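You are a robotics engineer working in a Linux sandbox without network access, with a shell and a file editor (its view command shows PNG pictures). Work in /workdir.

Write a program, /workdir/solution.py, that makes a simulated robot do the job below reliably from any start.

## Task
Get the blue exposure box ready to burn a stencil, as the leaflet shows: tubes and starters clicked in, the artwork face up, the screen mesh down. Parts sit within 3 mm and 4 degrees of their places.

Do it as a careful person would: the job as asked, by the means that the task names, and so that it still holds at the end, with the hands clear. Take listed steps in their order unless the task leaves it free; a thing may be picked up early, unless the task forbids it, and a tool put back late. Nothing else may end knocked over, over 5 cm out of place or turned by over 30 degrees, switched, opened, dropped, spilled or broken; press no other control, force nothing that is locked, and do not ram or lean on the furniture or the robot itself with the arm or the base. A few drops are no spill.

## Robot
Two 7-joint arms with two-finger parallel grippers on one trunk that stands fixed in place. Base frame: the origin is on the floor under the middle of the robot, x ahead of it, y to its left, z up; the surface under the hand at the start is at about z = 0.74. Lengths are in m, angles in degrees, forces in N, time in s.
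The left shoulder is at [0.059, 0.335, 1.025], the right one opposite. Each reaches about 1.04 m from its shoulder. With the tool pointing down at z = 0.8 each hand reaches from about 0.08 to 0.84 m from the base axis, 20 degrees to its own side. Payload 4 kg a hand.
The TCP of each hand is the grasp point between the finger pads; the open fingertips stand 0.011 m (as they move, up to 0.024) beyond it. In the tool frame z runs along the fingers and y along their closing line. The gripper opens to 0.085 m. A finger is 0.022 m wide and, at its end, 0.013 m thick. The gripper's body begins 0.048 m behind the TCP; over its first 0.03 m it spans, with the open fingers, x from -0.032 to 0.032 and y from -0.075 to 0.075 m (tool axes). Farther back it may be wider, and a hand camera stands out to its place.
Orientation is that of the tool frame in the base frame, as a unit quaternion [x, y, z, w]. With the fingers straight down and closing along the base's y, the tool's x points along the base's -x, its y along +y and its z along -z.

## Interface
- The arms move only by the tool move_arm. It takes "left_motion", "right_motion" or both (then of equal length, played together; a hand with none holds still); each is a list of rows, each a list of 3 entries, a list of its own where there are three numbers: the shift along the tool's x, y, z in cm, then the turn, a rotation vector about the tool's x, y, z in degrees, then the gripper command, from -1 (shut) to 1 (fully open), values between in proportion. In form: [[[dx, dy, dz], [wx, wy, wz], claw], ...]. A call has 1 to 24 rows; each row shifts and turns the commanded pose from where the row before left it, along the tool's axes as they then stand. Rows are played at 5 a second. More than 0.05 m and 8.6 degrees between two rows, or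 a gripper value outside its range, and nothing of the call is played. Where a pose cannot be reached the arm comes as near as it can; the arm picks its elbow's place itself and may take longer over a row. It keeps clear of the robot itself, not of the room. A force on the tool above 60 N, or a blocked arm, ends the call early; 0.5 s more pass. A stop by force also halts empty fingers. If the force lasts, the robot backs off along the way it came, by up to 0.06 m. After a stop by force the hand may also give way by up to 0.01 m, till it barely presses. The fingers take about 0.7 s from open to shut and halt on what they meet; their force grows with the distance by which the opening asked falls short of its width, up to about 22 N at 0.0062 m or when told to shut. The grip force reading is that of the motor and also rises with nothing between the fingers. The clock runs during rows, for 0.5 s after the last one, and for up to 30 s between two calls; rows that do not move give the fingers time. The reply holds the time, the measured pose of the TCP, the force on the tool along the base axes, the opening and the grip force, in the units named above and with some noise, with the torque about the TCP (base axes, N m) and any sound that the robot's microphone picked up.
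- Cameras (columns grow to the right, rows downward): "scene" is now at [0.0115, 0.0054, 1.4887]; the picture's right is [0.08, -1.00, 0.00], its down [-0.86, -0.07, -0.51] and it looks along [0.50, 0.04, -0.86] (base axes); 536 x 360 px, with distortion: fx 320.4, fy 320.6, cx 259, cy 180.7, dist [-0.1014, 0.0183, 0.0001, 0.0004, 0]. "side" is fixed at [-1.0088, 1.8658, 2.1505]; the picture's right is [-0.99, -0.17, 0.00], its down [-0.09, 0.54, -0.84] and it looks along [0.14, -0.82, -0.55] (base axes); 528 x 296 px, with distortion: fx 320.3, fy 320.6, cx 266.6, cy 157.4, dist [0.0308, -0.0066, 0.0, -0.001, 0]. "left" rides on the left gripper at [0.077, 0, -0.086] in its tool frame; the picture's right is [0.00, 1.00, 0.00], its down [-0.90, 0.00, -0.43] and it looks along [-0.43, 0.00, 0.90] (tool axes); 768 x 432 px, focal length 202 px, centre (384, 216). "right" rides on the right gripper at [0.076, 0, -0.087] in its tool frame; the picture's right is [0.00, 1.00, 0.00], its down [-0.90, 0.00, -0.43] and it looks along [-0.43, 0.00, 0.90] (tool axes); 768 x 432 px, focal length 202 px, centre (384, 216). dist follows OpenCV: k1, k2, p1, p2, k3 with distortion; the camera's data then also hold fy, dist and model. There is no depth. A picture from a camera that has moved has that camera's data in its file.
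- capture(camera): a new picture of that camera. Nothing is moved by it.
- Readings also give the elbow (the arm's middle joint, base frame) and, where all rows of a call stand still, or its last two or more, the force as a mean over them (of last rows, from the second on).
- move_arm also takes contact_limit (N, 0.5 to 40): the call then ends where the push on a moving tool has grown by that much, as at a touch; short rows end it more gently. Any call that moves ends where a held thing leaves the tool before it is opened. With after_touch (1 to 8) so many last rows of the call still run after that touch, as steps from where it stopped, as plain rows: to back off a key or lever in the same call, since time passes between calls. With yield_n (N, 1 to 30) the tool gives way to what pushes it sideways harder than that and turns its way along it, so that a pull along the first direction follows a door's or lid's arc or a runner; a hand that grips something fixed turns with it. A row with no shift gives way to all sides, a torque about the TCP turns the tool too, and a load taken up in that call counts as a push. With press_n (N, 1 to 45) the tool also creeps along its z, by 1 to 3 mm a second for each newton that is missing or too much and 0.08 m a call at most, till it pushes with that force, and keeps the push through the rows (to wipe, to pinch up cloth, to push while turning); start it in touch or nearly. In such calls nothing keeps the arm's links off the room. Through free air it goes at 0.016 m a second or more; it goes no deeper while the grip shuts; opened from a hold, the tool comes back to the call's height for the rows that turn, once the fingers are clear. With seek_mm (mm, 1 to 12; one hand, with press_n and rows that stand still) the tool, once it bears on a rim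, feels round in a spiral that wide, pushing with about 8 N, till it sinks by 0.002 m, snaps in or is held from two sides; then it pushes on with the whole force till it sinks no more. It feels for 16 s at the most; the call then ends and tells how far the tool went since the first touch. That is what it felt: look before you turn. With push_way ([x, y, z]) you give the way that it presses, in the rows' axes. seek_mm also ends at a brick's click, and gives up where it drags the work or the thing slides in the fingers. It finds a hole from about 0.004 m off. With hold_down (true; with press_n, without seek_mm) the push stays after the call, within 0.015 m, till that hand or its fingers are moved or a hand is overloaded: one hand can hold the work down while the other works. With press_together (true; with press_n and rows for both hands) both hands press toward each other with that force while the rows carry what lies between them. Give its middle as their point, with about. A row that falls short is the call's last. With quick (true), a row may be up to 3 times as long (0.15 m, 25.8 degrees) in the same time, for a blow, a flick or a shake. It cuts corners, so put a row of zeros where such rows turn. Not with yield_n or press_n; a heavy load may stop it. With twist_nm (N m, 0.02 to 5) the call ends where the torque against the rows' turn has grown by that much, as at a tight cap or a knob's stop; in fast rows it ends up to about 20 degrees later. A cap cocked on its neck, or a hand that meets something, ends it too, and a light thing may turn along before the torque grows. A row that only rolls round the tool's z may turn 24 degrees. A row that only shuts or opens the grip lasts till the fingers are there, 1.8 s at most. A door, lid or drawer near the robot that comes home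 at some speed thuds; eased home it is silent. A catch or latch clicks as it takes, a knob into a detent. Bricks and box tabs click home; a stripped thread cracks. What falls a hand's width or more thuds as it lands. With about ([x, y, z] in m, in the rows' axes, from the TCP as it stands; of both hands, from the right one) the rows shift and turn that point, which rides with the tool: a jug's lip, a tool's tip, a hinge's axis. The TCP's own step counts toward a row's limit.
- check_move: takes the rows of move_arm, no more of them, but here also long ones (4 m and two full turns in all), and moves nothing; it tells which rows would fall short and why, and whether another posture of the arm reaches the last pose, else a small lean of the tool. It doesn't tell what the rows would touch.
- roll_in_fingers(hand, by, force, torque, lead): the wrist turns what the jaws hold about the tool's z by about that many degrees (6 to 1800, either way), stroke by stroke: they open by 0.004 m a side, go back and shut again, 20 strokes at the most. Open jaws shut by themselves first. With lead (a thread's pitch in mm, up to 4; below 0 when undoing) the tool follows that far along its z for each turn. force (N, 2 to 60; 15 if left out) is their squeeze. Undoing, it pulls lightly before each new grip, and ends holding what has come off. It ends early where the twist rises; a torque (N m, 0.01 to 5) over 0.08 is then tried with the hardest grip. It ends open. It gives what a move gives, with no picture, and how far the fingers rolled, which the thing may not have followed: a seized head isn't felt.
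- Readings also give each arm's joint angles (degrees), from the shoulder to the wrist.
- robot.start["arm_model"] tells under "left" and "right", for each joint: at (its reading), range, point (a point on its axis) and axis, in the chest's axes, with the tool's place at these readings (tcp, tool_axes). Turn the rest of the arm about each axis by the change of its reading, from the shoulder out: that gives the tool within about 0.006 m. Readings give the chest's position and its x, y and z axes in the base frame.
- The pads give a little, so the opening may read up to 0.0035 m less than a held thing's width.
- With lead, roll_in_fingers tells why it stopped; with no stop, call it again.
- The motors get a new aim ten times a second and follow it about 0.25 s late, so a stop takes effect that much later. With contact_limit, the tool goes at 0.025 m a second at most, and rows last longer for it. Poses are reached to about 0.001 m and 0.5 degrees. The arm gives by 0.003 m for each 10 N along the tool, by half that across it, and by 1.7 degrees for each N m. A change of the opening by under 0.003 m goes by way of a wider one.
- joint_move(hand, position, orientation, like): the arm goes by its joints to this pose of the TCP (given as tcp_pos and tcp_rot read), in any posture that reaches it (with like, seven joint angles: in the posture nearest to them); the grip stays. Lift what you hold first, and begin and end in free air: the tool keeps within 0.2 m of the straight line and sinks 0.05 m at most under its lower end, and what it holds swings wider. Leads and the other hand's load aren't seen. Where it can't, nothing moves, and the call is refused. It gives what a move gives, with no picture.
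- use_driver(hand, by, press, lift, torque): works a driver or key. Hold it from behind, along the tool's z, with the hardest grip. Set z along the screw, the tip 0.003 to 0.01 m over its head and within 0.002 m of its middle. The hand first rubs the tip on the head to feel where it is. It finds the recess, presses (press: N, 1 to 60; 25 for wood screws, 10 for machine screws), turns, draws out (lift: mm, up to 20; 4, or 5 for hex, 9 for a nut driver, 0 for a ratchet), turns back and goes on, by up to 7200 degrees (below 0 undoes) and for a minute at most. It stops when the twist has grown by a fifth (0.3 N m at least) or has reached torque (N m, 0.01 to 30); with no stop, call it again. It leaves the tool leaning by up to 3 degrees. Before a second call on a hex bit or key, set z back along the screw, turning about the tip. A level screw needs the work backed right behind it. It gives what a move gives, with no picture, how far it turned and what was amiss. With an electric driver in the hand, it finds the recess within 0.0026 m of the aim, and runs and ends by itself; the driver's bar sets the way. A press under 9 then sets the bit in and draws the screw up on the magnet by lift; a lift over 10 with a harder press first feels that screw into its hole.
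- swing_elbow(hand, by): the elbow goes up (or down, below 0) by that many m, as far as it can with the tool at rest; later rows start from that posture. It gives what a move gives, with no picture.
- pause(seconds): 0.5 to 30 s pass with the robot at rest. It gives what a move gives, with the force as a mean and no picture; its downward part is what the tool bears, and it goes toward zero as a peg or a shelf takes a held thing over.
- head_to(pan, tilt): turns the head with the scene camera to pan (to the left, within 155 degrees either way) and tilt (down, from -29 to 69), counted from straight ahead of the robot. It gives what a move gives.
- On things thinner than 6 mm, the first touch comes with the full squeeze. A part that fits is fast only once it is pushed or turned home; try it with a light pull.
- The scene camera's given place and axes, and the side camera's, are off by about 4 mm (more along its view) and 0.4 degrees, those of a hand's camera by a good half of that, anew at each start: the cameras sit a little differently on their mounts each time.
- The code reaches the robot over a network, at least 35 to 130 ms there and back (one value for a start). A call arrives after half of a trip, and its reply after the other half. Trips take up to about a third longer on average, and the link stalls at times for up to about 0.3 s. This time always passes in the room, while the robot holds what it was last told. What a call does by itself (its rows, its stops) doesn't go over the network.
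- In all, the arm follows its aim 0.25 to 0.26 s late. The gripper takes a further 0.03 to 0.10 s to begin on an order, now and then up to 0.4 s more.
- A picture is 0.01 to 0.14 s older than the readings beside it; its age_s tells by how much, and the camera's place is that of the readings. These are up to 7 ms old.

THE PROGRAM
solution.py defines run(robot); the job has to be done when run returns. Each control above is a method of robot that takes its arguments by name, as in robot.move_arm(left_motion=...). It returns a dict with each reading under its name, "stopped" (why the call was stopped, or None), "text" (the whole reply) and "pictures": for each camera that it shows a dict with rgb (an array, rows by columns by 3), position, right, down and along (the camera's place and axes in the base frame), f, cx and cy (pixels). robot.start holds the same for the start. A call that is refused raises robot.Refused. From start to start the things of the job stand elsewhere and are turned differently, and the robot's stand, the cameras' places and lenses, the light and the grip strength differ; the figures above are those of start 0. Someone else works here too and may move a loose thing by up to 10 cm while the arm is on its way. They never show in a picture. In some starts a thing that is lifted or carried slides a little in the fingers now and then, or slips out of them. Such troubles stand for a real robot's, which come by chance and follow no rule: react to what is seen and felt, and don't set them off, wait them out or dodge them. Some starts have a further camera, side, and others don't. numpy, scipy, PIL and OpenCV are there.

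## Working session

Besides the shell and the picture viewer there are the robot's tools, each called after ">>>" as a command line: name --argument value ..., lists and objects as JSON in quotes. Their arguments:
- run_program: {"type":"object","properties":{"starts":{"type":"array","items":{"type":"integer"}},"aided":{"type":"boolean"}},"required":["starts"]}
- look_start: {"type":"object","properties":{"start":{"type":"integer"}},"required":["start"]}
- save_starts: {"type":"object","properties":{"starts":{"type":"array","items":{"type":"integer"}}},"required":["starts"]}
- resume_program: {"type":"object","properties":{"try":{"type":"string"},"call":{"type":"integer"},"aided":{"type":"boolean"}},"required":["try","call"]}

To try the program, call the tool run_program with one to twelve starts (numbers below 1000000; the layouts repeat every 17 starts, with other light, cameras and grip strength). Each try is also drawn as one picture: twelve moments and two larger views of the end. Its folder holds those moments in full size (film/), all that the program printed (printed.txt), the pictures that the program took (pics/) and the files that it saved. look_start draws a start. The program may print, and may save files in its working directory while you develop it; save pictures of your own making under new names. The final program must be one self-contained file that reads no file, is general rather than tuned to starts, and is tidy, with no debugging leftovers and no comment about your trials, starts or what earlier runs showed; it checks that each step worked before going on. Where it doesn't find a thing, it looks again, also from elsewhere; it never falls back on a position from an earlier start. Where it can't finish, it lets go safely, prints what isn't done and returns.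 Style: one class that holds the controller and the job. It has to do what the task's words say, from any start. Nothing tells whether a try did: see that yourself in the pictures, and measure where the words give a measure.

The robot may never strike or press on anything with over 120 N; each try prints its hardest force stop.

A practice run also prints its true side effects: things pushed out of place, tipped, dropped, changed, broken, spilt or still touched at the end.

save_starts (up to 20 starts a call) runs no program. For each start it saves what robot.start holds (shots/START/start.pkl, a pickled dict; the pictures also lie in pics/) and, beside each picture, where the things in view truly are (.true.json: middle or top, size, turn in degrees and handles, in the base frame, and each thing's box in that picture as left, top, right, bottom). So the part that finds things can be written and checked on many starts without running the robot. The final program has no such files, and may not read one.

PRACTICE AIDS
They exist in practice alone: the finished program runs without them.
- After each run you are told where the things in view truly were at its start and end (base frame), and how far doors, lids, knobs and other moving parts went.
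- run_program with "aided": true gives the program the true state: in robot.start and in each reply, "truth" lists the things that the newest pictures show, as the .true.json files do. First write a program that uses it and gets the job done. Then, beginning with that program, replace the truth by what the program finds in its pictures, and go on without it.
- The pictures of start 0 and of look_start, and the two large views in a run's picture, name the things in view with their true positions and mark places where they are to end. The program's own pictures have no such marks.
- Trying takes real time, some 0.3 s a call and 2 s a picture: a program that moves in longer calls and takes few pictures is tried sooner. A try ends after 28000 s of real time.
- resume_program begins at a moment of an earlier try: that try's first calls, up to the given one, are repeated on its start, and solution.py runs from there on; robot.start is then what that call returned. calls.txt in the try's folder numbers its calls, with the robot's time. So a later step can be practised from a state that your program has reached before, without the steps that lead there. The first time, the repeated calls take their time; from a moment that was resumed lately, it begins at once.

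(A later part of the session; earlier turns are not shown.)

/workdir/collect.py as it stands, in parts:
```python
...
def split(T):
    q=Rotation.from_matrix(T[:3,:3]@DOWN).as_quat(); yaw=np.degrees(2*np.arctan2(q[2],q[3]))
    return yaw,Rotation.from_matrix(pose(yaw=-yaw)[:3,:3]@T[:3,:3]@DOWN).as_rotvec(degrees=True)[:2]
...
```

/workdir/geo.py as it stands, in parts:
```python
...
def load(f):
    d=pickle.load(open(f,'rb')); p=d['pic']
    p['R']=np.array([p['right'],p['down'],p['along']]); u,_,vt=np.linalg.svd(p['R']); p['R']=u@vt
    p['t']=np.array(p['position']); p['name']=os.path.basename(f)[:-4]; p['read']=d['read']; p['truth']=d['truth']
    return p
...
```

```bash
mkdir -p /workdir/src; cd /workdir; cat > src/a_shapes.py <<'E'
"""Gets the blue exposure box ready to burn a stencil.

Every part is a small solid model whose edges are fitted to the pictures of the hand cameras.
Each is gripped where the hand has room, measured again in the fingers, lowered into its seat
by touch and checked there before the next one is fetched.
"""
from itertools import product
from types import SimpleNamespace

import cv2
import numpy as np
from scipy.spatial import ConvexHull, cKDTree
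from scipy.spatial.transform import Rotation

MM = 0.001
TABLE = 0.74
UP = np.array([0.0, 0.0, 1.0])
DOWN = np.diag([-1.0, 1.0, -1.0, 1.0])
SIDE = {"left": 1, "right": -1}
OPEN = 85.0


# ---------------------------------------------------------------- poses

def pose(place=(0, 0, 0), turn=(0, 0, 0)):
    """A 4 x 4 pose from a place (m) and a rotation vector (degrees)."""
    T = np.eye(4)
    T[:3, :3] = Rotation.from_rotvec(turn, degrees=True).as_matrix()
    T[:3, 3] = place
    return T


def spot(x=0.0, y=0.0, z=0.0, turn=(0, 0, 0)):
    """A pose from a place in mm."""
    return pose(np.array([x, y, z]) * MM, turn)


def spin(degrees):
    return pose(turn=(0, 0, degrees))


def inv(T):
    return np.linalg.inv(T)


def carry(T, points):
    """Points taken through one pose or through a stack of poses."""
    return np.asarray(points, float) @ np.swapaxes(T[..., :3, :3], -1, -2) + T[..., None, :3, 3]


def nudged(T, step):
    """T turned (step[:3], rad) and shifted (step[3:], m) in its own axes; steps may be stacked."""
    D = np.tile(np.eye(4), step.shape[:-1] + (1, 1))
    D[..., :3, :3] = Rotation.from_rotvec(step[..., :3]).as_matrix()
    D[..., :3, 3] = step[..., 3:]
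    return T @ D


def step_between(A, B):
    D = inv(A) @ B
    return np.r_[Rotation.from_matrix(D[:3, :3]).as_rotvec(), D[:3, 3]]


def spread(degrees, millimetres):
    """Six standard deviations in the units of a step."""
    return np.r_[np.radians(degrees) * np.ones(3), np.multiply(millimetres, MM) * np.ones(3)]


def wrap(degrees):
    return (degrees + 180.0) % 360.0 - 180.0


def heading(way):
    return np.degrees(np.arctan2(way[..., 1], way[..., 0]))


def angle(a, b):
    return np.degrees(np.arctan2(np.linalg.norm(np.cross(a, b), axis=-1), np.sum(a * b, -1)))


def unit(v):
    return v / (np.linalg.norm(v, axis=-1, keepdims=True) + 1e-12)


# ---------------------------------------------------------------- models of the parts (mm)

def oblong(x0, x1, y0, y1):
    return [(x0, y0), (x1, y0), (x1, y1), (x0, y1)]


def cross(long_x, long_y, notch_x, notch_y):
    half = [(long_x, -long_y), (long_x, long_y), (notch_x, long_y), (notch_x, notch_y),
            (-notch_x, notch_y), (-notch_x, long_y)]
    return half + [(-x, -y) for x, y in half]


def loop(corners, z):
    return [((*a, z), (*b, z)) for a, b in zip(corners, corners[1:] + corners[:1])]


def edges(*blocks):
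    lines = []
    for *plan, z0, z1 in blocks:
        corners = oblong(*plan)
        lines += loop(corners, z0) + loop(corners, z1) + [((*c, z0), (*c, z1)) for c in corners]
    return lines


def both_ends(*blocks):
    return [b for x0, x1, *rest in blocks for b in ((x0, x1, *rest), (-x1, -x0, *rest))]


def both_sides(*blocks):
    return [b for x0, x1, y0, y1, *z in blocks for b in ((x0, x1, y0, y1, *z), (x0, x1, -y1, -y0, *z))]


def walls(outer_x, outer_y, inner_x, inner_y, z0, z1):
    return (both_ends((inner_x, outer_x, -outer_y, outer_y, z0, z1))
            + both_sides((-outer_x, outer_x, inner_y, outer_y, z0, z1)))


def ring(radius, z, count, x=0.0):
    turns = np.arange(count) * 2 * np.pi / count
    return [(x + radius * np.cos(a), radius * np.sin(a), z) for a in turns]


def model(name, lines=(), blocks=(), drums=(), circles=(), tints=(), step=3.0, **traits):
    """Edge samples and solids of a part.

    blocks: (x0, x1, y0, y1, z0, z1); drums: (x, y, bore, radius, z0, z1);
    circles: (x, y, radius, z); tints: (colour, points that show it).
    """
    points, ways = [], []
    for a, b in np.array(lines, float).reshape(-1, 2, 3):
        count = int(np.linalg.norm(b - a) / step)
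        points += [a + (b - a) * (i + 0.5) / count for i in range(count)]
        ways += [unit(b - a)] * count
    rims = [(x, y, r, z) for x, y, bore, radius, z0, z1 in drums
            for r in (bore, radius) if r for z in (z0, z1)]
    for x, y, r, z in [*circles, *rims]:
        for way in np.array(ring(1.0, 0.0, max(12, int(2 * np.pi * r / step)))):
            points.append(np.array([x, y, z]) + r * way)
            ways.append(np.cross(UP, way))
    points = np.array(points) * MM
    return SimpleNamespace(
        name=name, points=points, ways=np.array(ways), step=step * MM,
        blocks=np.array(blocks, float).reshape(-1, 6) * MM,
        drums=np.array(drums, float).reshape(-1, 6) * MM,
        tints=[(colour, np.array(where, float) * MM) for colour, where in tints],
        size=np.linalg.norm(points, axis=1).max(), round=not len(blocks), **traits)


def box_model():
    holders = []
    for y in TUBE_ROWS:
        holders += both_ends((69.2, 80, y - 11.4, y + 11.4, 15, 43.5), (52.4, 69.2, y - 11.4, y + 11.4, 15, 25),
                             (57.5, 63, y + 8.6, y + 11.4, 25, 34), (57.5, 63, y - 11.4, y - 8.6, 25, 34))
    inside = oblong(-104, 104, -79, 79)
    return model(
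        "box", edges((-110, 110, -85, 85, 0, 62), *holders) + loop(inside, 62) + loop(inside, 15),
        walls(110, 85, 104, 79, 0, 62) + holders + [(-110, 110, -85, 85, 0, 15)],
        [(x, y, 11.2, 14.7, 15, 22.5) for x, y in SOCKETS],
        tints=[("blue", [(x, y, 58) for x, y in product((-107, 0, 107), (-82, 0, 82)) if x or y])],
        rests=[spin(a) for a in range(0, 360, 3)], twins=[np.eye(4)])


def deck_model():
    blocks = both_ends((92, 104.5, -40, 40, 13, 31), *both_sides((51, 85, 67, 78, 13, 22)))
    plate = walls(110, 85, 55.8, 46, 6, 13) + both_ends(*both_sides((16, 110, 28.8, 85, 6, 13)))
    lines = (edges((-110, 110, -85, 85, 7, 13), *blocks)
             + loop(cross(55.8, 28.8, 16, 46), 13) + loop(cross(50, 23, 16, 46), 6.5))
    return model("deck", lines, blocks + plate,
                 tints=[("wood", [(x, y, 13) for x, y in product((-72, -34, 34, 72), (-50, 50))])],
                 rests=[spin(a) for a in range(0, 180, 3)], twins=HALF_TURNS)


def artwork_model():
    plate = (-55, 55, -28, 28, 0, 6)
    return model("artwork", edges(plate), [plate],
                 circles=[(x, 0, r, 6) for x, r in product((-25.3, 25.3), (18.4, 22))],
                 tints=[("white", [(x, y, 6) for x, y in product((-48, 0, 48), (-21, 21))])],
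                 rests=[spin(a) for a in range(0, 180, 5)], twins=HALF_TURNS)


def screen_model():
    lines = (edges((-90, 90, -65, 65, 0, 20)) + loop(oblong(-68, 68, -43, 43), 20)
             + loop(oblong(-64, 64, -39, 39), 0.5))
    return model("screen", lines, walls(90, 65, 68, 43, 0, 20),
                 tints=[("teal", [(x, y, 0.5) for x, y in product((-45, 0, 45), (-20, 20))])],
                 rests=[spin(a) for a in range(0, 180, 4)], twins=HALF_TURNS)


def pad_model():
    wood, foam = (-66.5, 66.5, -41.5, 41.5, 13, 22), (-66, 66, -41, 41, 0, 13)
    return model("pad", edges(wood) + loop(oblong(*foam[:4]), 0), [wood, foam],
                 [(0, 0, 0, 8.6, 22, 55)] + [(x, 0, 0, 4, 22, 47) for x in PEGS],
                 tints=[("red", ring(3, 48, 4)), ("wood", [(x, y, 22) for x, y in product((-22, 22), (-28, 28))])],
                 rests=[spin(a) for a in range(0, 180, 5)], twins=HALF_TURNS)


def round_model(name, drums, tints, stands, flips):
    """A turned part with its axis along z and its origin in its middle."""
    radius, half = drums[0][3], max(d[5] for d in drums)
    lying = [spin(a) @ spot(z=radius, turn=(0, 90, 0)) for a in range(0, 180, 5 if half > 40 else 15)]
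    ends = [np.eye(4), pose(turn=(180, 0, 0))][:1 + flips]
    return model(name, drums=drums, tints=tints, step=1.5, rests=[spot(z=half)] * stands + lying,
                 twins=[end @ spin(a) for end in ends for a in np.arange(0, 360, 7.5)])


HALF_TURNS = [np.eye(4), spin(180)]
TUBE_ROWS = (46.0, 4.0)
SOCKETS = ((-45.2, -46.4), (45.2, -46.4))
PEGS = (-42.3, 42.3)
BOX, DECK, ARTWORK, SCREEN, PAD = box_model(), deck_model(), artwork_model(), screen_model(), pad_model()
TUBE = round_model("tube", [(0, 0, 0, 7.8, -59.6, 59.6), (0, 0, 0, 7.5, 59.6, 68), (0, 0, 0, 7.5, -68, -59.6)],
                   [("white", [(0, 0, z) for z in range(-50, 51, 20)])], stands=False, flips=True)
STARTER = round_model("starter", [(0, 0, 0, 10.4, -18, 18)],
                      [("green", ring(4, 11, 3) + ring(4, -8, 3))], stands=True, flips=True)
WEIGHT = round_model("weight", [(0, 0, 5.5, 21, -10, 10)],
                     [("grey", ring(13, 7, 6))], stands=True, flips=True)

E
cat > src/b_vision.py <<'E'

# ---------------------------------------------------------------- pictures

# colour: log of red over green, log of blue over green, width, least brightness
COLOURS = {"blue": (-0.22, 0.3, 0.2, 10), "wood": (0.18, -0.32, 0.13, 40), "white": (0.01, -0.01, 0.09, 135),
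           "teal": (-0.66, 0.17, 0.25, 25), "red": (0.9, -0.1, 0.35, 30), "green": (-0.55, -0.38, 0.22, 15),
           "grey": (0.03, -0.02, 0.1, 20)}


def make_view(picture, hand, tool, mount, covered):
    """A hand camera's picture with its slopes; covered holds convex bodies that block the sight."""
    rgb = cv2.GaussianBlur(picture["rgb"].astype(np.float32), (0, 0), 0.6)
    given = pose(picture["position"])
    given[:3, :3] = Rotation.from_matrix(np.c_[picture["right"], picture["down"], picture["along"]]).as_matrix()
    view = SimpleNamespace(
        hand=hand, tool=tool, given=given, T=nudged(given, mount), f=picture["f"], rgb=rgb, maps={},
        centre=np.array([picture["cx"], picture["cy"]]), free=np.zeros(rgb.shape[:2], np.float32),
        dx=cv2.Scharr(rgb, cv2.CV_32F, 1, 0) / 32, dy=cv2.Scharr(rgb, cv2.CV_32F, 0, 1) / 32)
    view.free[3:-3, 3:-3] = 1
    for body in covered:
        outline = cv2.convexHull(np.clip(pixel(view, body), -3000, 3000).astype(np.int32))
        cv2.fillConvexPoly(view.free, outline, 0)
        cv2.polylines(view.free, [outline], True, 0, 5)
    return view


def pixel(view, points):
    seen = (points - view.T[:3, 3]) @ view.T[:3, :3]
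    return seen[..., :2] / np.maximum(seen[..., 2:], 1e-3) * view.f + view.centre


def pick(image, uv):
    """The image's values at a table of pixel places; zero outside."""
    return cv2.remap(image, uv.astype(np.float32), None, cv2.INTER_LINEAR)


def tint(view, colour):
    """How well each pixel agrees with a colour, from 0 to 1."""
    if colour not in view.maps:
        red, blue, width, least = COLOURS[colour]
        r, g, b = cv2.split(np.log(view.rgb + 8))
        off = ((r - g - red) ** 2 + (b - g - blue) ** 2) / width ** 2
        view.maps[colour] = np.clip(view.rgb.max(2) / least * 3 - 2.4, 0, 1) / (1 + off ** 2) * view.free
    return view.maps[colour]


def doubled(dx, dy):
    """Slopes as vectors of twice their angle, which makes both signs of an edge alike."""
    flat, slant, power = [a.sum(-1) for a in (dx * dx - dy * dy, 2 * dx * dy, dx * dx + dy * dy)]
    return np.stack([flat, slant], -1) / (power[..., None] + 60)


def doubled_normal(way):
    x, y = np.moveaxis(unit(way[..., :2]), -1, 0)
    return np.stack([y * y - x * x, -2 * x * y], -1)


def grain(view, blur):
    if blur not in view.maps:
        view.maps[blur] = cv2.GaussianBlur(doubled(view.dx, view.dy) * view.free[..., None], (0, 0), blur)
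    return view.maps[blur]


def hidden(shape, points, eye, skin=0.15 * MM):
    """Which points the shape's solids hide from the eye (all in the shape's frame)."""
    ray = eye - points
    ray[np.abs(ray) < 1e-9] = 1e-9
    a = (shape.blocks[:, None, 0::2] + skin - points) / ray
    b = (shape.blocks[:, None, 1::2] - skin - points) / ray
    near, far = np.minimum(a, b).max(2), np.maximum(a, b).min(2)
    out = ((near < far) & (far > 0) & (near < 1)).any(0)
    for x, y, bore, radius, z0, z1 in shape.drums:
        t0, t1 = np.clip(np.sort((np.array([[z0 + skin], [z1 - skin]]) - points[:, 2]) / ray[:, 2], 0), 0, 1)
        start, way = points[:, :2] - (x, y), ray[:, :2]
        nearest = np.clip(-(start * way).sum(1) / (way * way).sum(1), t0, t1)
        r0, r1, least = (np.linalg.norm(start + way * t[:, None], axis=1) for t in (t0, t1, nearest))
        out |= (t1 > t0) & (least < radius - skin) & (np.maximum(r0, r1) > bore + skin)
    return out


def outline(shape, eye):
    """Edge points and their directions as they are seen from the eye (in the shape's frame)."""
    points, ways = [shape.points], [shape.ways]
    for x, y, _, radius, z0, z1 in shape.drums:
        count = int((z1 - z0) / shape.step)
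        heights = z0 + (z1 - z0) * (np.arange(count) + 0.5) / count
        half = np.arccos(min(1.0, radius / (np.hypot(eye[0] - x, eye[1] - y) + 1e-9)))
        for a in np.arctan2(eye[1] - y, eye[0] - x) + np.array([-half, half]):
            points.append((x + radius * np.cos(a), y + radius * np.sin(a), 0) + np.outer(heights, UP))
            ways.append(np.tile(UP, (count, 1)))
    points, ways = np.vstack(points), np.vstack(ways)
    shown = ~hidden(shape, points, eye)
    return points[shown], ways[shown]


def in_sight(view, points, others):
    shown = pick(view.free, pixel(view, points)[None])[0] > 0.99
    eye = view.T[:3, 3]
    for shape, T in others:
        rays = unit(points - eye)
        off = np.linalg.norm(np.cross(rays, T[:3, 3] - eye), axis=1)
        doubt = shown & (off < shape.size)
        if doubt.any():
            shown[doubt] = ~hidden(shape, carry(inv(T), points[doubt]), carry(inv(T), [eye])[0], 0.4 * MM)
    return shown


def visible(view, shape, T, others):
    """The shape's edge points that the view should show, and their normals in the picture."""
    points, ways = outline(shape, carry(inv(T), [view.T[:3, 3]])[0])
    shown = in_sight(view, carry(T, points), others)
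    points, ways = points[shown], ways[shown]
    along = pixel(view, carry(T, points + ways * 1e-4)) - pixel(view, carry(T, points))
    return points, unit(along[:, ::-1] * (1, -1))


def match(view, T, points, normals, reach):
    """For each edge point the nearest clear edge of the picture across it, within reach pixels."""
    uv = pixel(view, carry(T, points))
    steps = np.arange(-reach - 0.5, reach + 0.6, 0.5)
    line = uv[:, None] + normals[:, None] * steps[:, None]
    dx, dy = pick(view.dx, line), pick(view.dy, line)
    nx, ny = normals.T[:, :, None, None]
    across, along = np.linalg.norm(dx * nx + dy * ny, axis=2), np.linalg.norm(dx * ny - dy * nx, axis=2)
    mid = across[:, 1:-1]
    peak = (mid >= across[:, :-2]) & (mid > across[:, 2:]) & (mid > 2 * along[:, 1:-1])
    k = (peak * mid / (mid + 8) * np.exp(-(steps[1:-1] / reach) ** 2)).argmax(1)
    i = np.arange(len(k))
    a, b, c = across[i, k], across[i, k + 1], across[i, k + 2]
    off = steps[k + 1] + 0.25 * np.clip((a - c) / np.minimum(a - 2 * b + c, -1e-6), -1, 1)
    return SimpleNamespace(view=view, points=points, normals=normals, at=uv + normals * off[:, None],
                           off=off, sure=peak[i, k] * b ** 2 / (b ** 2 + 9))


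def misses(found, T):
    """How far (pixels) the matched edges lie from the shape at pose T."""
    return ((pixel(found.view, carry(T, found.points)) - found.at) * found.normals).sum(-1)


def solve(misses_of, sure, pull, stiffness, scale):
    """The small step that makes the misses least, with outliers ignored and a pull to the prior."""
    base = misses_of(np.zeros(len(pull)))
    slope = np.stack([misses_of(e) - base for e in np.eye(len(pull)) * 1e-6], 1) / 1e-6
    step = np.zeros(len(pull))
    for _ in range(5):
        weighted = slope.T * sure / (1 + ((base + slope @ step) / scale) ** 2) ** 2
        step = np.linalg.solve(weighted @ slope + np.diag(stiffness), stiffness * pull - weighted @ base)
    return step


def fit(shape, T, views, others=(), sigma=spread(15, 20), prior=None, reaches=(3, 2, 1.5, 1.5)):
    """The pose near T at which the shape's edges meet those of the views; score tells how well."""
    prior = T if prior is None else prior
    seen = [(view, *visible(view, shape, T, others)) for view in views]
    seen = [s for s in seen if len(s[1]) >= 20]
    if not seen:
        return SimpleNamespace(T=T, score=0.0, count=0, matches=[])
    for reach in reaches:
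        found = [match(view, T, points, normals, reach) for view, points, normals in seen]
        sure = np.concatenate([f.sure for f in found])
        T = nudged(T, solve(lambda step: np.concatenate([misses(f, nudged(T, step)) for f in found]),
                            sure, step_between(T, prior), 0.5 / sigma ** 2, 0.4 * reach))
    hits = sure / (1 + (np.concatenate([misses(f, T) for f in found]) / 0.9) ** 4)
    return SimpleNamespace(T=T, score=hits.mean() * colour_share(shape, T, views, others),
                           count=len(hits), matches=found)


def colour_share(shape, T, views, others):
    """1 where the shape shows its colours, less where it doesn't."""
    share = 1.0
    for colour, points in shape.tints:
        points = carry(T, points)
        values = np.concatenate([pick(tint(v, colour), pixel(v, points)[None])[0][in_sight(v, points, others)]
                                 for v in views])
        if len(values):
            share *= min(1.0, 0.3 + 1.4 * values.mean())
    return share


def settle(shape, T, views, others, sigma):
    """A pose within about sigma of T whose edges lie on those of the views, by a shrinking cloud of trials."""
    random = np.random.default_rng(0)
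    middle, scatter = np.zeros(6), np.diag(sigma ** 2)
    for blur in (2.5, 2.5, 2.5, 1.2, 1.2, 1.2, 1.2):
        steps = random.multivariate_normal(middle, scatter, 300)
        trials, centre = nudged(T, steps), nudged(T, middle)
        total, count = np.zeros(len(steps)), 1
        for view in views:
            points, normals = visible(view, shape, centre, others)
            if len(points) >= 20:
                some = slice(None, None, len(points) // 100 + 1)
                edge = pick(grain(view, blur), pixel(view, carry(trials, points[some])))
                total -= (edge * doubled_normal(normals[some])).sum((1, 2))
                count += edge.shape[1]
        best = steps[np.argsort(0.002 * ((steps / sigma) ** 2).sum(1) - total / count)[:24]]
        middle, scatter = best.mean(0), 1.2 * np.cov(best.T) + 0.03 * scatter
    return nudged(T, middle)


def plan_views(views, middle, half, cell):
    """A function that gives the views' edges or a colour as a map of a level plane, mean over the views."""
    x, y = (np.arange(c - h, c + h, cell) for c, h in zip(middle, half))
    plane = np.stack([*np.meshgrid(x, y), np.zeros((len(y), len(x)))], -1).astype(np.float32)
    maps = {}

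    def layer(level, colour=None):
        if (level, colour) not in maps:
            total, count = 0.0, 0.4
            for view in views:
                uv = pixel(view, plane + (TABLE + level * cell) * UP)
                steep = (view.T[2, 3] - TABLE) / np.linalg.norm(plane + TABLE * UP - view.T[:3, 3], axis=2)
                weight = (cv2.erode(pick(view.free, uv), None) * steep ** 4).astype(np.float32)[..., None]
                if colour:
                    value = pick(tint(view, colour), uv)[..., None]
                else:
                    image = pick(view.rgb, uv)
                    value = doubled(*(cv2.Sobel(image, -1, *d) / 10 for d in ((1, 0), (0, 1))))
                total, count = total + value * weight, count + weight
            maps[level, colour] = [cv2.GaussianBlur(m, (0, 0), 0.6) for m in np.moveaxis(total / count, -1, 0)]
        return maps[level, colour]

    layer.plane, layer.cell = plane, cell
    return layer


def sweep(shape, layer, floors, count):
    """The likeliest resting poses of a shape on a map, for each height of the floor under it."""
    rows, columns = layer.plane.shape[:2]
    best, which, rests = np.full((rows, columns), -1, np.float32), np.zeros((rows, columns), int), []

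    def add(total, image, point, weight):
        dx, dy = np.round(point[:2] / layer.cell).astype(int)
        part = total[max(0, -dy):rows - max(0, dy), max(0, -dx):columns - max(0, dx)]
        part += image[max(0, dy):rows - max(0, -dy), max(0, dx):columns - max(0, -dx)] * np.float32(weight)

    for rest, floor in product(shape.rests, floors):
        T = spot(z=floor) @ rest
        points, ways = outline(shape, carry(inv(T), [UP * 50])[0])
        points, ways = carry(T, points), ways @ T[:3, :3].T
        level = np.abs(ways[:, 2]) < 0.7
        some = np.flatnonzero(level)[::level.sum() // 60 + 1]
        total = np.zeros((rows, columns), np.float32)
        for point, normal in zip(points[some], doubled_normal(ways[some])):
            for image, weight in zip(layer(round(point[2] / layer.cell)), normal):
                add(total, image, point, weight / len(some))
        for colour, where in shape.tints:
            for point in carry(T, where):
                add(total, layer(round(point[2] / layer.cell), colour)[0], point, 0.4 / len(where) / len(shape.tints))
        which[total > best] = len(rests)
        best = np.maximum(best, total)
        rests.append(T)
    found = []
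    for _ in range(count):
        row, column = np.unravel_index(best.argmax(), best.shape)
        found.append(pose(layer.plane[row, column] + TABLE * UP) @ rests[which[row, column]])
        cv2.circle(best, (int(column), int(row)), int(0.4 * shape.size / layer.cell) + 2, -1, -1)
    return found

E
cat > src/c_hand.py <<'E'

# ---------------------------------------------------------------- the hand and the arm

def tip(gap):
    """How far (mm) the fingertips stand beyond the grasp point at an opening (mm)."""
    return 10.8 + 57.5 * (np.sqrt(1 - ((gap / 2 - 5.7) / 57.5) ** 2) - 0.768)


def hand_bodies(gap):
    """Convex bodies (corner points, tool frame) of the fingers, their links and the palm."""
    g, t = gap / 2, tip(gap)
    sides = [(11, [(g, t), (g + 8, t), (g + 13, t - 12), (g + 21, t - 38), (g, t - 38)]),
             (14, [(g + 2, t - 38), (g + 14, t - 20), (g + 26, t - 30), (g + 32, t - 46), (g + 32, t - 58), (g + 2, t - 52)]),
             (19.5, [(g + 1, t - 44), (g + 8, t - 37), (g + 15, t - 44), (21, -80), (6, -80)]),
             (14, [(56, -44), (66, -34), (75, -42), (69, -95), (54, -95)])]
    bodies = [[(x, s * y, z) for y, z in profile for x in (-half, half)] for half, profile in sides for s in (1, -1)]
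    bodies.append([(s * x, y, z) for x, z in ((18, -60), (32, -72), (38, -95)) for y in (-38, 38) for s in (1, -1)])
    return [np.array(body) * MM for body in bodies]

E
cat > dev.py <<'E'
import glob,pickle,sys,time,os,re
SRC=''.join(open(f).read() for f in sorted(glob.glob('/workdir/src/*.py')))
exec(compile(SRC,'/workdir/all.py','exec')); open('/workdir/all.py','w').write(SRC)
np.set_printoptions(precision=2,suppress=True,linewidth=200)
NAMES={'box':'exposure box','deck':'window deck','artwork':'artwork plate','screen':'coated screen','pad':'pressure pad','tube':'lamp tube','starter':'lamp starter','weight':'ring weight'}
MID={'box':31,'deck':15.5,'artwork':3,'screen':10,'pad':27.5,'tube':0,'starter':0,'weight':0}
def loadv(f,mount=None):
    D=pickle.load(open(f,'rb')); h=D['hand']; r=D['read']
    tool=pose(r[h+'_tcp_pos'],Rotation.from_quat(r[h+'_tcp_rot']).as_rotvec(degrees=True))
    v=make_view(D['pic'],h,tool,np.zeros(6) if mount is None else mount[h],[carry(tool,b) for b in hand_bodies(r[h+'_finger_gap']*1000)])
    v.truth=D['truth']; v.name=os.path.basename(f)[:-4]; v.raw=D['pic']['rgb']; v.D=D
    return v
def truths(views):
    out={}
    for v in views:
        for t in v.truth or []:
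            if 'size' in t: out[t['name'],tuple(t['centre'])]=t
    return list(out.values())
def err(shape,T,tr):
    c=carry(T,[[0,0,MID[shape.name]*MM]])[0]
    ts=[t for t in tr if t['name']==NAMES[shape.name]]
    if not ts: return np.full(3,999.),0,None
    t=min(ts,key=lambda t:np.linalg.norm(c-t['centre']))
    if shape.name=='tube': a=wrap(2*(heading(T[:3,2])-t['yaw']))/2
    elif shape.round: a=min(angle(T[:3,2],UP),angle(T[:3,2],-UP))-t['tilt']
    elif shape.name=='box': a=wrap(heading(T[:3,0])-t['yaw'])
    else: a=wrap(2*(heading(T[:3,0])-t['yaw']))/2
    return (c-t['centre'])*1000,a,t
def draw(v,items,S=2,crop=True,others=()):
    im=cv2.resize(v.raw[:,:,::-1],None,fx=S,fy=S,interpolation=cv2.INTER_CUBIC); U=[]
    im[cv2.resize(v.free,None,fx=S,fy=S)<0.5]+=np.array([40,0,0],np.uint8)
    for sh,T in items:
        P,n=visible(v,sh,T,others)
        if not len(P): continue
        m=match(v,T,P,n,1.5); uv=pixel(v,carry(T,P)); U.append(uv)
        for p,o,s in zip(uv,m.off,m.sure):
            cv2.circle(im,tuple(((p+0.5)*S-0.5).round().astype(int)),0 if S<3 else 1,(0,255,0) if s>0.5 and abs(o)<0.8 else (0,0,255),-1)
    if crop and U:
        uv=np.vstack(U); lo=np.maximum((uv.min(0)-20)*S,0).astype(int); hi=((uv.max(0)+20)*S).astype(int); im=im[lo[1]:hi[1],lo[0]:hi[0]]
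    return im
def sheet(ims,name='/workdir/v/a.png',cols=2,W=700,A=0.7):
    ims=[cv2.resize(i,None,fx=min(W/i.shape[1],W*A/i.shape[0]),fy=min(W/i.shape[1],W*A/i.shape[0]),interpolation=cv2.INTER_AREA) for i in ims]
    H=max(i.shape[0] for i in ims)
    ims=[np.pad(i,((0,H-i.shape[0]),(0,W-i.shape[1]),(0,0))) for i in ims]
    while len(ims)%cols: ims.append(ims[0]*0)
    cv2.imwrite(name,np.vstack([np.hstack(ims[i:i+cols]) for i in range(0,len(ims),cols)]))
def rundir(s): return [d for d in sorted(glob.glob(f'/workdir/runs/*_start{s}')) if glob.glob(d+'/*survey*')][0]
E
cat > t1.py <<'E'
from dev import *
for s in map(int,sys.argv[1:]):
    V=[loadv(f) for f in sorted(glob.glob(rundir(s)+'/*.pkl'))]; tr=truths(V)
    S=[v for v in V if 'survey' in v.name][::2]
    t0=time.time(); layer=plan_views(S,(0.55,0.05),(0.45,0.75),0.004)
    for sh in (BOX,DECK,SCREEN,PAD,ARTWORK,TUBE,STARTER,WEIGHT):
        t0=time.time(); C=sweep(sh,layer,(0,) if sh is BOX else (4,14),4); t1=time.time()
        o=[]
        for T in C:
            e0=err(sh,T,tr)[0]
            T=settle(sh,T,S,(),spread(5,4)); f=fit(sh,T,S); e,a,_=err(sh,f.T,tr)
            o.append('%.2f(%.0f>%.1f,%.0f)'%(f.score,np.linalg.norm(e0),np.linalg.norm(e),a))
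        print(s,sh.name.ljust(8),'%.1f %.1f'%(t1-t0,time.time()-t1),*o)
E
python t1.py 17 25
```

```text
17 box      4.9 3.2 0.66(2>1.7,-1) 0.19(86>88.0,0) 0.18(91>88.9,179) 0.25(102>103.9,179)
17 deck     3.2 1.6 0.77(4>2.6,-0) 0.11(451>448.8,31) 0.23(708>713.4,26) 0.22(448>455.3,-56)
17 screen   2.2 0.8 0.75(5>4.2,0) 0.12(374>376.5,-89) 0.38(49>43.2,-1) 0.11(281>278.9,-89)
17 pad      2.7 1.0 0.50(5>2.2,-2) 0.04(261>257.9,1) 0.16(322>316.3,-88) 0.13(403>399.2,60)
17 artwork  2.3 0.6 0.81(5>2.2,-0) 0.27(283>283.0,89) 0.26(284>279.7,-89) 0.13(378>381.6,0)
17 tube     1.7 0.9 0.24(8>4.8,1) 0.49(3>6.4,-0) 0.41(314>316.4,-88) 0.27(293>294.2,3)
17 starter  1.4 0.5 0.79(4>3.2,5) 0.78(6>3.2,8) 0.26(384>384.5,2) 0.19(475>473.0,5)
17 weight   1.6 0.7 0.66(158>157.5,12) 0.35(283>284.0,87) 0.68(111>111.2,14) 0.50(319>328.0,72)
25 box      5.4 3.7 0.62(1>3.6,0) 0.17(89>88.1,2) 0.11(80>86.5,-164) 0.18(90>89.9,-0)
25 deck     5.7 2.1 0.66(9>3.0,-0) 0.25(710>706.3,21) 0.26(761>763.2,-83) 0.34(1019>1023.3,-73)
25 screen   2.3 0.7 0.83(7>1.9,0) 0.48(55>38.0,1) 0.10(400>396.1,-5) 0.09(356>358.4,-5)
25 pad      2.6 0.8 0.75(7>2.5,0) 0.04(215>214.5,-13) 0.08(142>136.1,-89) 0.14(279>275.5,-89)
25 artwork  1.7 0.4 0.79(5>1.6,0) 0.28(399>398.6,-20) 0.24(291>293.4,-17) 0.24(292>290.2,72)
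25 tube     1.2 0.6 0.43(4>8.1,1) 0.37(209>207.5,72) 0.62(4>9.3,0) 0.41(247>246.3,-18)
25 starter  1.5 0.3 0.78(7>2.1,2) 0.75(6>3.9,5) 0.09(289>288.5,7) 0.23(260>261.1,16)
25 weight   1.2 0.5 0.67(102>99.5,-18) 0.22(141>139.4,-17) 0.45(227>232.9,67) 0.31(453>443.3,65)
```

```bash
cd /workdir; cat >> src/b_vision.py <<'E'

def calibrate(views, T):
    """The step from a hand camera's given place to its true one, from views of the box on the table."""
    alone = [fit(BOX, settle(BOX, T, [view], (), spread(1, 4)), [view]) for view in views]
    found = [f.matches[0] for f in alone if f.count > 300 and f.score > 0.5]
    if len(found) < 3:
        return None
    level = pose([*T[:2, 3], TABLE], heading(T[:3, 0]) * UP)
    sigma = np.r_[spread(0.2, 5), spread((0.03, 0.03, 5), (20, 20, 0.05))]
    both = np.zeros(12)

    def all_misses(step):
        for f in found:
            f.view.T = nudged(f.view.given, (both + step)[:6])
        return np.concatenate([misses(f, nudged(level, (both + step)[6:])) for f in found])

    for scale in (100, 10, 3, 1.5):
        both += solve(all_misses, np.concatenate([f.sure for f in found]), -both, 5 / sigma ** 2, scale)
    return both[:6], nudged(level, both[6:])

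E
cat > t2.py <<'E'
from dev import *
M={}
for s in map(int,sys.argv[1:]):
    V=[loadv(f) for f in sorted(glob.glob(rundir(s)+'/*.pkl'))]; tr=truths(V)
    t=[t for t in tr if t['name']=='exposure box'][0]; T=pose(np.array(t['centre'])-[0.003,0.002,0.031],[0,0,t['yaw']+1])
    M[s]={}
    for h in SIDE:
        vs=[v for v in V if v.hand==h][2:]; t0=time.time()
        m,B=calibrate(vs,T); M[s][h]=m
        for v in vs: v.T=nudged(v.given,m)
        F=[fit(BOX,B,[v],sigma=spread((0.1,0.1,3),(5,5,5))) for v in vs[2:]]
        D=np.array([step_between(B,f.T) for f in F if f.count>300])
        print(s,h.ljust(5),np.degrees(m[:3]),m[3:]*1000,'box',err(BOX,B,tr)[0].round(1),'sc %.2f-%.2f'%(min(f.score for f in F if f.count>300),max(f.score for f in F)),'rms',(D[:,3:].std(0)*1000).round(1),np.degrees(D[:,2]).std().round(2),'%.1fs'%(time.time()-t0))
    pickle.dump(M[s],open(rundir(s)+'/mount.pk','wb'))
E
export OMP_NUM_THREADS=1 OPENBLAS_NUM_THREADS=1; (python t2.py 17 18 19 20 21 22 23 24 > o1.txt & python t2.py 25 26 27 28 29 30 31 32 33 > o2.txt; wait); cat o1.txt o2.txt
```

```text
17 left  [-0.06  0.18 -0.11] [-0.08 -0.34  1.88] box [-0.6 -0.4 -0. ] sc 0.82-0.85 rms [0.1 0.1 0.1] 0.03 3.2s
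17 right [ 0.07  0.26 -0.03] [ 0.3   1.35 -3.09] box [-0.2 -1.3 -0. ] sc 0.78-0.81 rms [0.1 0.1 0.4] 0.02 3.0s
18 left  [ 0.13  0.03 -0.04] [1.02 1.81 1.71] box [-0.1 -0.3  0. ] sc 0.82-0.85 rms [0.2 0.2 0.1] 0.06 2.8s
18 right [0.07 0.14 0.28] [-3.7   0.84  0.69] box [1.1 1.2 0. ] sc 0.80-0.82 rms [0.2 0.1 0.2] 0.03 2.4s
19 left  [-0.17  0.02  0.  ] [ 3.31  3.77 -0.65] box [-0.3 -0.8 -0. ] sc 0.78-0.86 rms [0.1 0.1 0.3] 0.02 2.3s
19 right [-0.16 -0.14 -0.12] [-0.15  1.76 -3.91] box [-0.   0.5 -0. ] sc 0.81-0.85 rms [0.1 0.2 0.2] 0.04 2.1s
20 left  [-0.07 -0.25  0.01] [-1.22  0.36  1.06] box [ 0.   0.1 -0. ] sc 0.73-0.85 rms [0.2 0.1 0.2] 0.02 2.5s
20 right [ 0.03  0.06 -0.16] [ 2.85  2.43 -0.64] box [-0.7  1.2 -0. ] sc 0.78-0.85 rms [0.3 0.2 0.6] 0.02 2.0s
21 left  [-0.16  0.12 -0.05] [-0.25 -4.7   6.56] box [ 0.3 -0.   0. ] sc 0.82-0.85 rms [0.1 0.1 0.2] 0.05 2.3s
21 right [-0.14 -0.13 -0.12] [-2.14 -0.89  0.03] box [-0.1  1.4  0. ] sc 0.79-0.84 rms [0.  0.1 0.1] 0.02 2.5s
22 left  [-0.09  0.33 -0.11] [ 2.14  0.06 -1.99] box [-0.1 -0.4 -0. ] sc 0.80-0.86 rms [0.1 0.1 0.2] 0.02 2.4s
22 right [-0.13  0.02  0.19] [-1.05  2.01 -3.52] box [-0.   1.4 -0. ] sc 0.81-0.86 rms [0.2 0.1 0.3] 0.01 2.0s
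23 left  [ 0.05  0.15 -0.15] [ 2.06  1.9  -1.64] box [ 0.2 -0.5 -0. ] sc 0.84-0.87 rms [0.1 0.1 0.2] 0.01 2.2s
23 right [-0.05  0.25  0.25] [1.5  0.75 0.54] box [0.4 0.9 0. ] sc 0.81-0.85 rms [0.1 0.1 0.2] 0.01 2.3s
24 left  [-0.18 -0.04  0.17] [-0.99  2.46 -3.21] box [ 0.2  0.1 -0. ] sc 0.72-0.81 rms [0.2 0.1 0.4] 0.03 2.1s
24 right [ 0.04 -0.04  0.  ] [-0.64  1.39 -0.67] box [-0.8 -0.  -0. ] sc 0.79-0.83 rms [0.1 0.  0.1] 0.03 2.3s
25 left  [ 0.   -0.12  0.06] [ 0.26  1.61 -2.22] box [-0.2  0.5 -0. ] sc 0.69-0.82 rms [0.2 0.1 0.1] 0.06 2.6s
25 right [ 0.19 -0.03  0.22] [-1.72 -0.97  0.19] box [-1.2 -0.2 -0. ] sc 0.79-0.85 rms [0.1 0.1 0.2] 0.02 2.3s
26 left  [-0.19  0.15  0.04] [-0.13  1.06 -2.2 ] box [-0.  -0.4 -0. ] sc 0.80-0.83 rms [0.1 0.1 0.2] 0.02 2.8s
26 right [0.1  0.11 0.05] [ 1.92 -1.16 -6.12] box [ 0.4  1.2 -0. ] sc 0.81-0.84 rms [0.1 0.1 0.1] 0.02 2.6s
27 left  [-0.03 -0.04  0.02] [-0.82  0.26 -0.63] box [ 0.1 -0.1  0. ] sc 0.83-0.85 rms [0.1 0.1 0.1] 0.05 2.3s
27 right [-0.2   0.03 -0.01] [-1.93 -0.16 -5.64] box [ 0.8  0.9 -0. ] sc 0.82-0.85 rms [0.1 0.1 0.1] 0.03 2.2s
28 left  [-0.08 -0.03 -0.05] [0.07 2.41 0.92] box [ 1.   0.9 -0. ] sc 0.72-0.86 rms [0.1 0.2 0.4] 0.03 1.9s
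28 right [-0.64  0.1   0.11] [ 0.92 -0.79  0.39] box [-0.3  1.   0. ] sc 0.74-0.86 rms [0.1 0.1 0.2] 0.03 2.4s
29 left  [0.3  0.04 0.15] [ 1.04 -0.63  1.64] box [0.5 0.1 0. ] sc 0.83-0.86 rms [0.1 0.1 0.2] 0.03 2.2s
29 right [ 0.03 -0.06  0.15] [-0.36  2.98 -2.2 ] box [ 0.   1.3 -0. ] sc 0.79-0.83 rms [0.2 0.1 0.3] 0.02 2.3s
30 left  [0.01 0.04 0.2 ] [ 1.05  0.55 -1.71] box [-0.6  0.6 -0. ] sc 0.69-0.82 rms [0.1 0.1 0.3] 0.03 2.7s
30 right [ 0.1  -0.05 -0.11] [ 2.17 -1.19 -4.5 ] box [-0.3 -0.9 -0. ] sc 0.79-0.83 rms [0.1 0.1 0.1] 0.03 1.8s
31 left  [-0.04  0.02 -0.09] [ 0.84  1.78 -1.88] box [-1.2 -0.4 -0. ] sc 0.81-0.85 rms [0.2 0.2 0.2] 0.02 2.3s
31 right [-0.03 -0.04  0.16] [0.11 1.92 0.5 ] box [-0.  -1.5 -0. ] sc 0.73-0.82 rms [0.1 0.1 0.3] 0.02 2.3s
32 left  [-0.09 -0.   -0.05] [1.3  2.47 1.76] box [-0.1  0.1  0. ] sc 0.80-0.83 rms [0.1 0.1 0.3] 0.03 2.4s
32 right [-0.23 -0.21  0.28] [-1.93  1.48 -5.55] box [-1.  0. -0.] sc 0.76-0.83 rms [0.2 0.1 0.1] 0.02 2.5s
33 left  [-0.19 -0.07  0.13] [-0.16  2.61  0.46] box [ 0.8  1.1 -0. ] sc 0.82-0.85 rms [0.1 0.4 0.5] 0.02 2.3s
33 right [-0.12 -0.17 -0.24] [ 0.22  0.19 -3.4 ] box [-0.7  0.1 -0. ] sc 0.81-0.83 rms [0.1 0.2 0.3] 0.03 2.4s
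```

```bash
cd /workdir; cat >> dev.py <<'E'
SH={s.name:s for s in (BOX,DECK,SCREEN,PAD,ARTWORK,TUBE,STARTER,WEIGHT)}
def allv(s):
    m=pickle.load(open(rundir(s)+'/mount.pk','rb'))
    return [loadv(f,m) for f in sorted(glob.glob(rundir(s)+'/*.pkl'))]
def tpose(sh,t):
    if sh is TUBE: return pose(t['centre'],[0,0,t['yaw']])@pose(turn=(0,90,0))
    return pose(np.array(t['centre'])-[0,0,MID[sh.name]*MM],[0,0,t['yaw']])
E
cat > t3.py <<'E'
from dev import *
ims=[]
for s in map(int,sys.argv[2:]):
    V=allv(s); tr=truths(V); S=[v for v in V if 'survey' in v.name][::2]
    for n in sys.argv[1].split(','):
        sh=SH[n]
        for t in tr:
            if t['name']==NAMES[n]:
                T=settle(sh,tpose(sh,t),S,(),spread(6,3)); f=fit(sh,T,S); e,a,_=err(sh,f.T,tr)
                print(s,n,'%.2f'%f.score,'col %.2f'%colour_share(sh,f.T,S,()),f.count,e.round(1),round(a,1),'tilt',t['tilt'])
                v=min(S,key=lambda v:np.linalg.norm(v.T[:3,3]-f.T[:3,3])+(pixel(v,f.T[:3,3])[1]<25)); ims.append(draw(v,[(sh,f.T)],5))
sheet(ims,cols=6,W=280,A=1.1)
E
python t3.py tube,weight 17 19 22 25 29 31
```

```text
17 tube 0.55 col 1.00 773 [-1.1 -1.6 -0.6] 0.9 tilt 3
17 tube 0.63 col 1.00 847 [-0.8 -2.   5. ] 0.6 tilt 10
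17 weight 0.84 col 1.00 548 [-0.1 -0.3  0.6] 0.9 tilt 0
17 weight 0.91 col 1.00 529 [ 0.4 -0.7 -0.5] 0.8 tilt 0
19 tube 0.43 col 1.00 880 [ 0.3  0.6 -3.9] -1.4 tilt 63
19 tube 0.26 col 1.00 844 [0.1 0.2 2.4] -1.1 tilt 9
19 weight 0.83 col 1.00 549 [-0.6 -1.   1.1] 1.7 tilt 0
19 weight 0.77 col 1.00 509 [-0.1 -0.9  0.9] 0.5 tilt 0
22 tube 0.56 col 1.00 679 [-1.2  2.  -0.4] -0.1 tilt 10
22 tube 0.51 col 1.00 835 [-0.  0. -0.] -0.1 tilt 63
22 weight 0.80 col 1.00 361 [-0.7 -0.5  0.1] 2.2 tilt 0
22 weight 0.72 col 1.00 549 [ 0.7 -1.1  1.4] 2.8 tilt 0
25 tube 0.49 col 1.00 867 [5.8 0.4 3.2] 0.1 tilt 0
25 tube 0.27 col 1.00 888 [-9.1  0.5  0.4] 0.5 tilt 0
25 weight 0.59 col 1.00 523 [ 0.1 -0.3 -0.7] 4.5 tilt 21
25 weight 0.51 col 1.00 549 [ 0.   0.4 -0.3] 3.0 tilt 0
29 tube 0.60 col 1.00 585 [0.4 0.4 2.7] 1.2 tilt 3
29 tube 0.54 col 1.00 684 [5.8 2.8 2.9] -1.6 tilt 0
29 weight 0.83 col 1.00 542 [1.1 0.4 2.4] 0.6 tilt 0
29 weight 0.78 col 1.00 558 [-1.   0.   2.6] 0.2 tilt 0
31 tube 0.62 col 1.00 816 [-0.8 -0.2 -1.6] -0.2 tilt 0
31 tube 0.61 col 1.00 847 [-0.4 -1.   2.9] -0.2 tilt 9
31 weight 0.85 col 1.00 501 [-1.  -0.1 -0.1] 0.7 tilt 0
31 weight 0.87 col 1.00 548 [-0.7 -0.3  0.1] -0.1 tilt 22
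```

View /workdir/v/a.png

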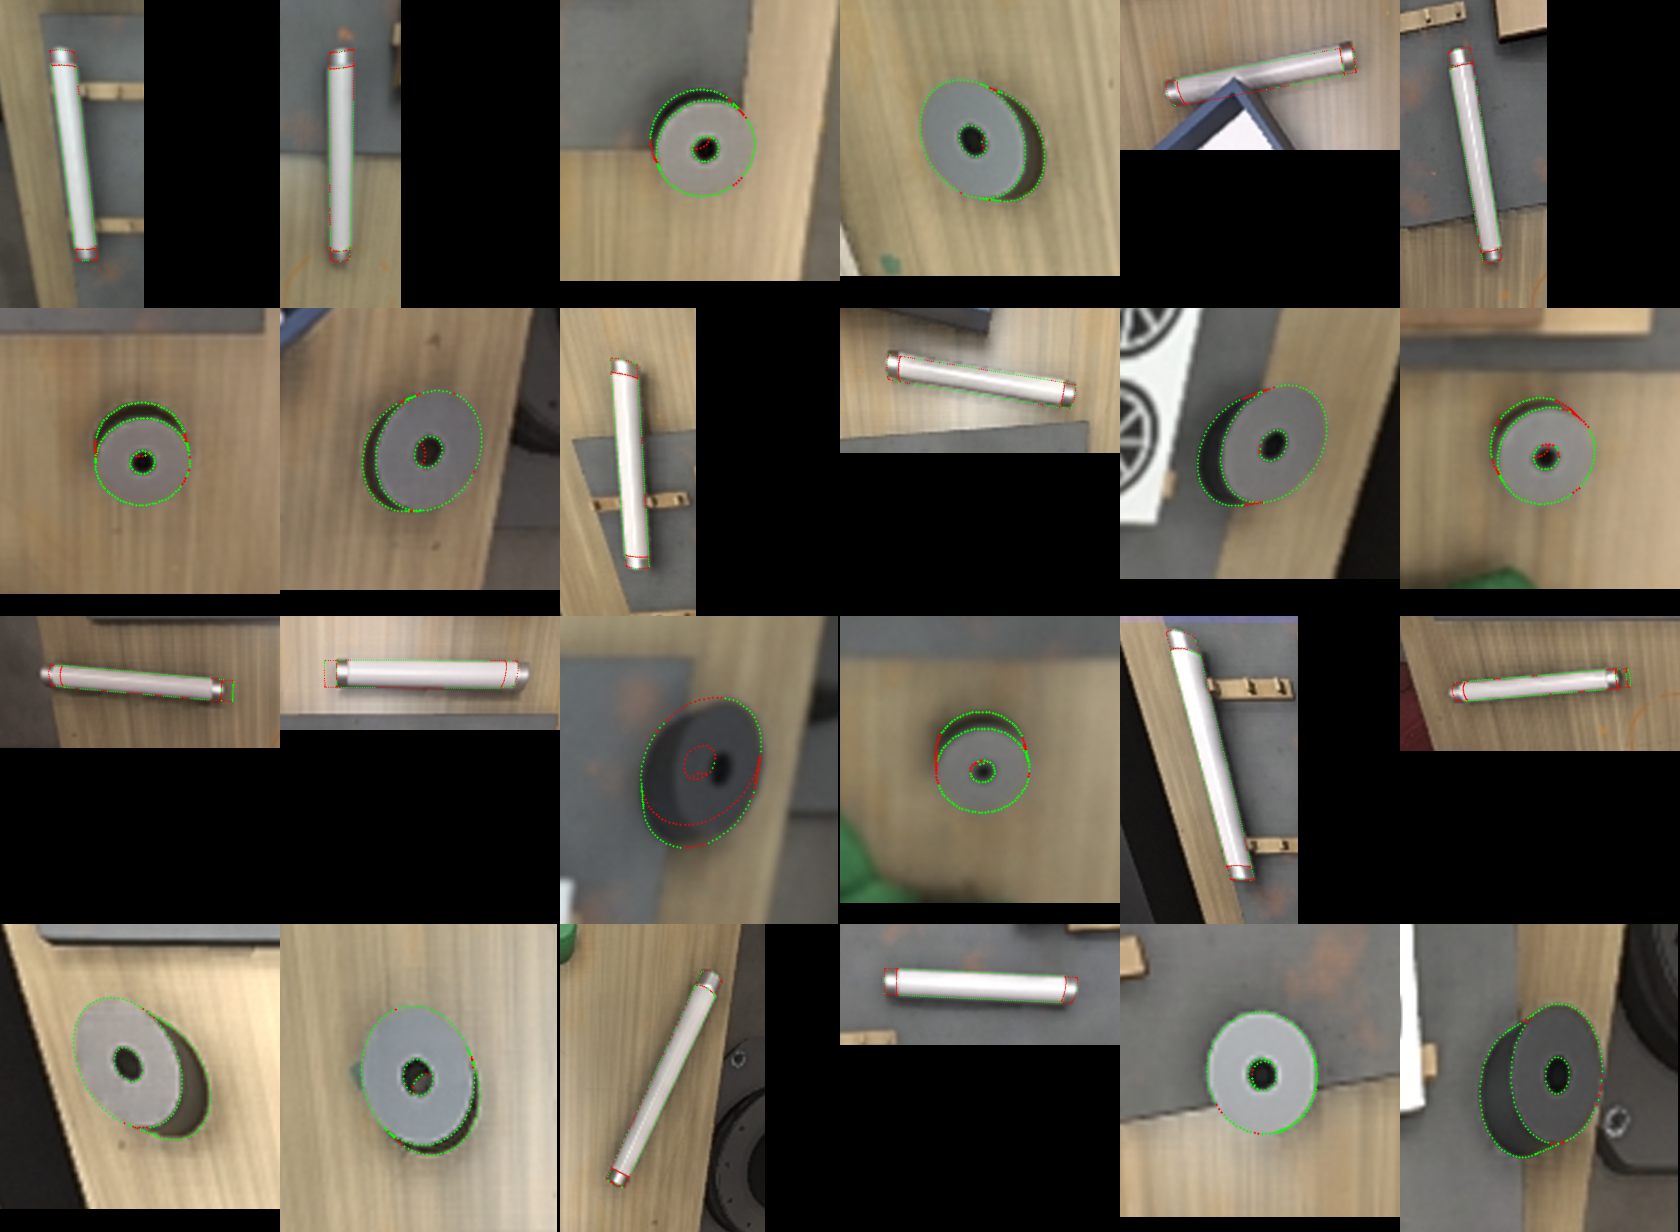

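```bash
cd /workdir; ls runs/004_start0 | grep tube | grep pkl; ls runs/005_start0 | grep pkl; python - <<'E'
import cv2,numpy as np
L=lambda f:cv2.imread(f)
a=[L('runs/007_start0/t1_%s.png'%n) for n in('held','near','after')]
a=[cv2.resize(i[30:400,284:484],None,fx=2.8,fy=2.8,interpolation=cv2.INTER_CUBIC) for i in a]
cv2.imwrite('v/a.png',np.hstack(a))
E
```

```text
tube_-180_0.pkl
tube_-90_0.pkl
tube_0_0.pkl
gap0.pkl
gap16.pkl
gap21.pkl
gap30.pkl
gap42.pkl
gap56.pkl
gap70.pkl
gap8.pkl
gap85.pkl
tube_above.pkl
tube_after.pkl
tube_grip.pkl
tube_held.pkl
tube_in.pkl
tube_near.pkl
tube_over.pkl
```

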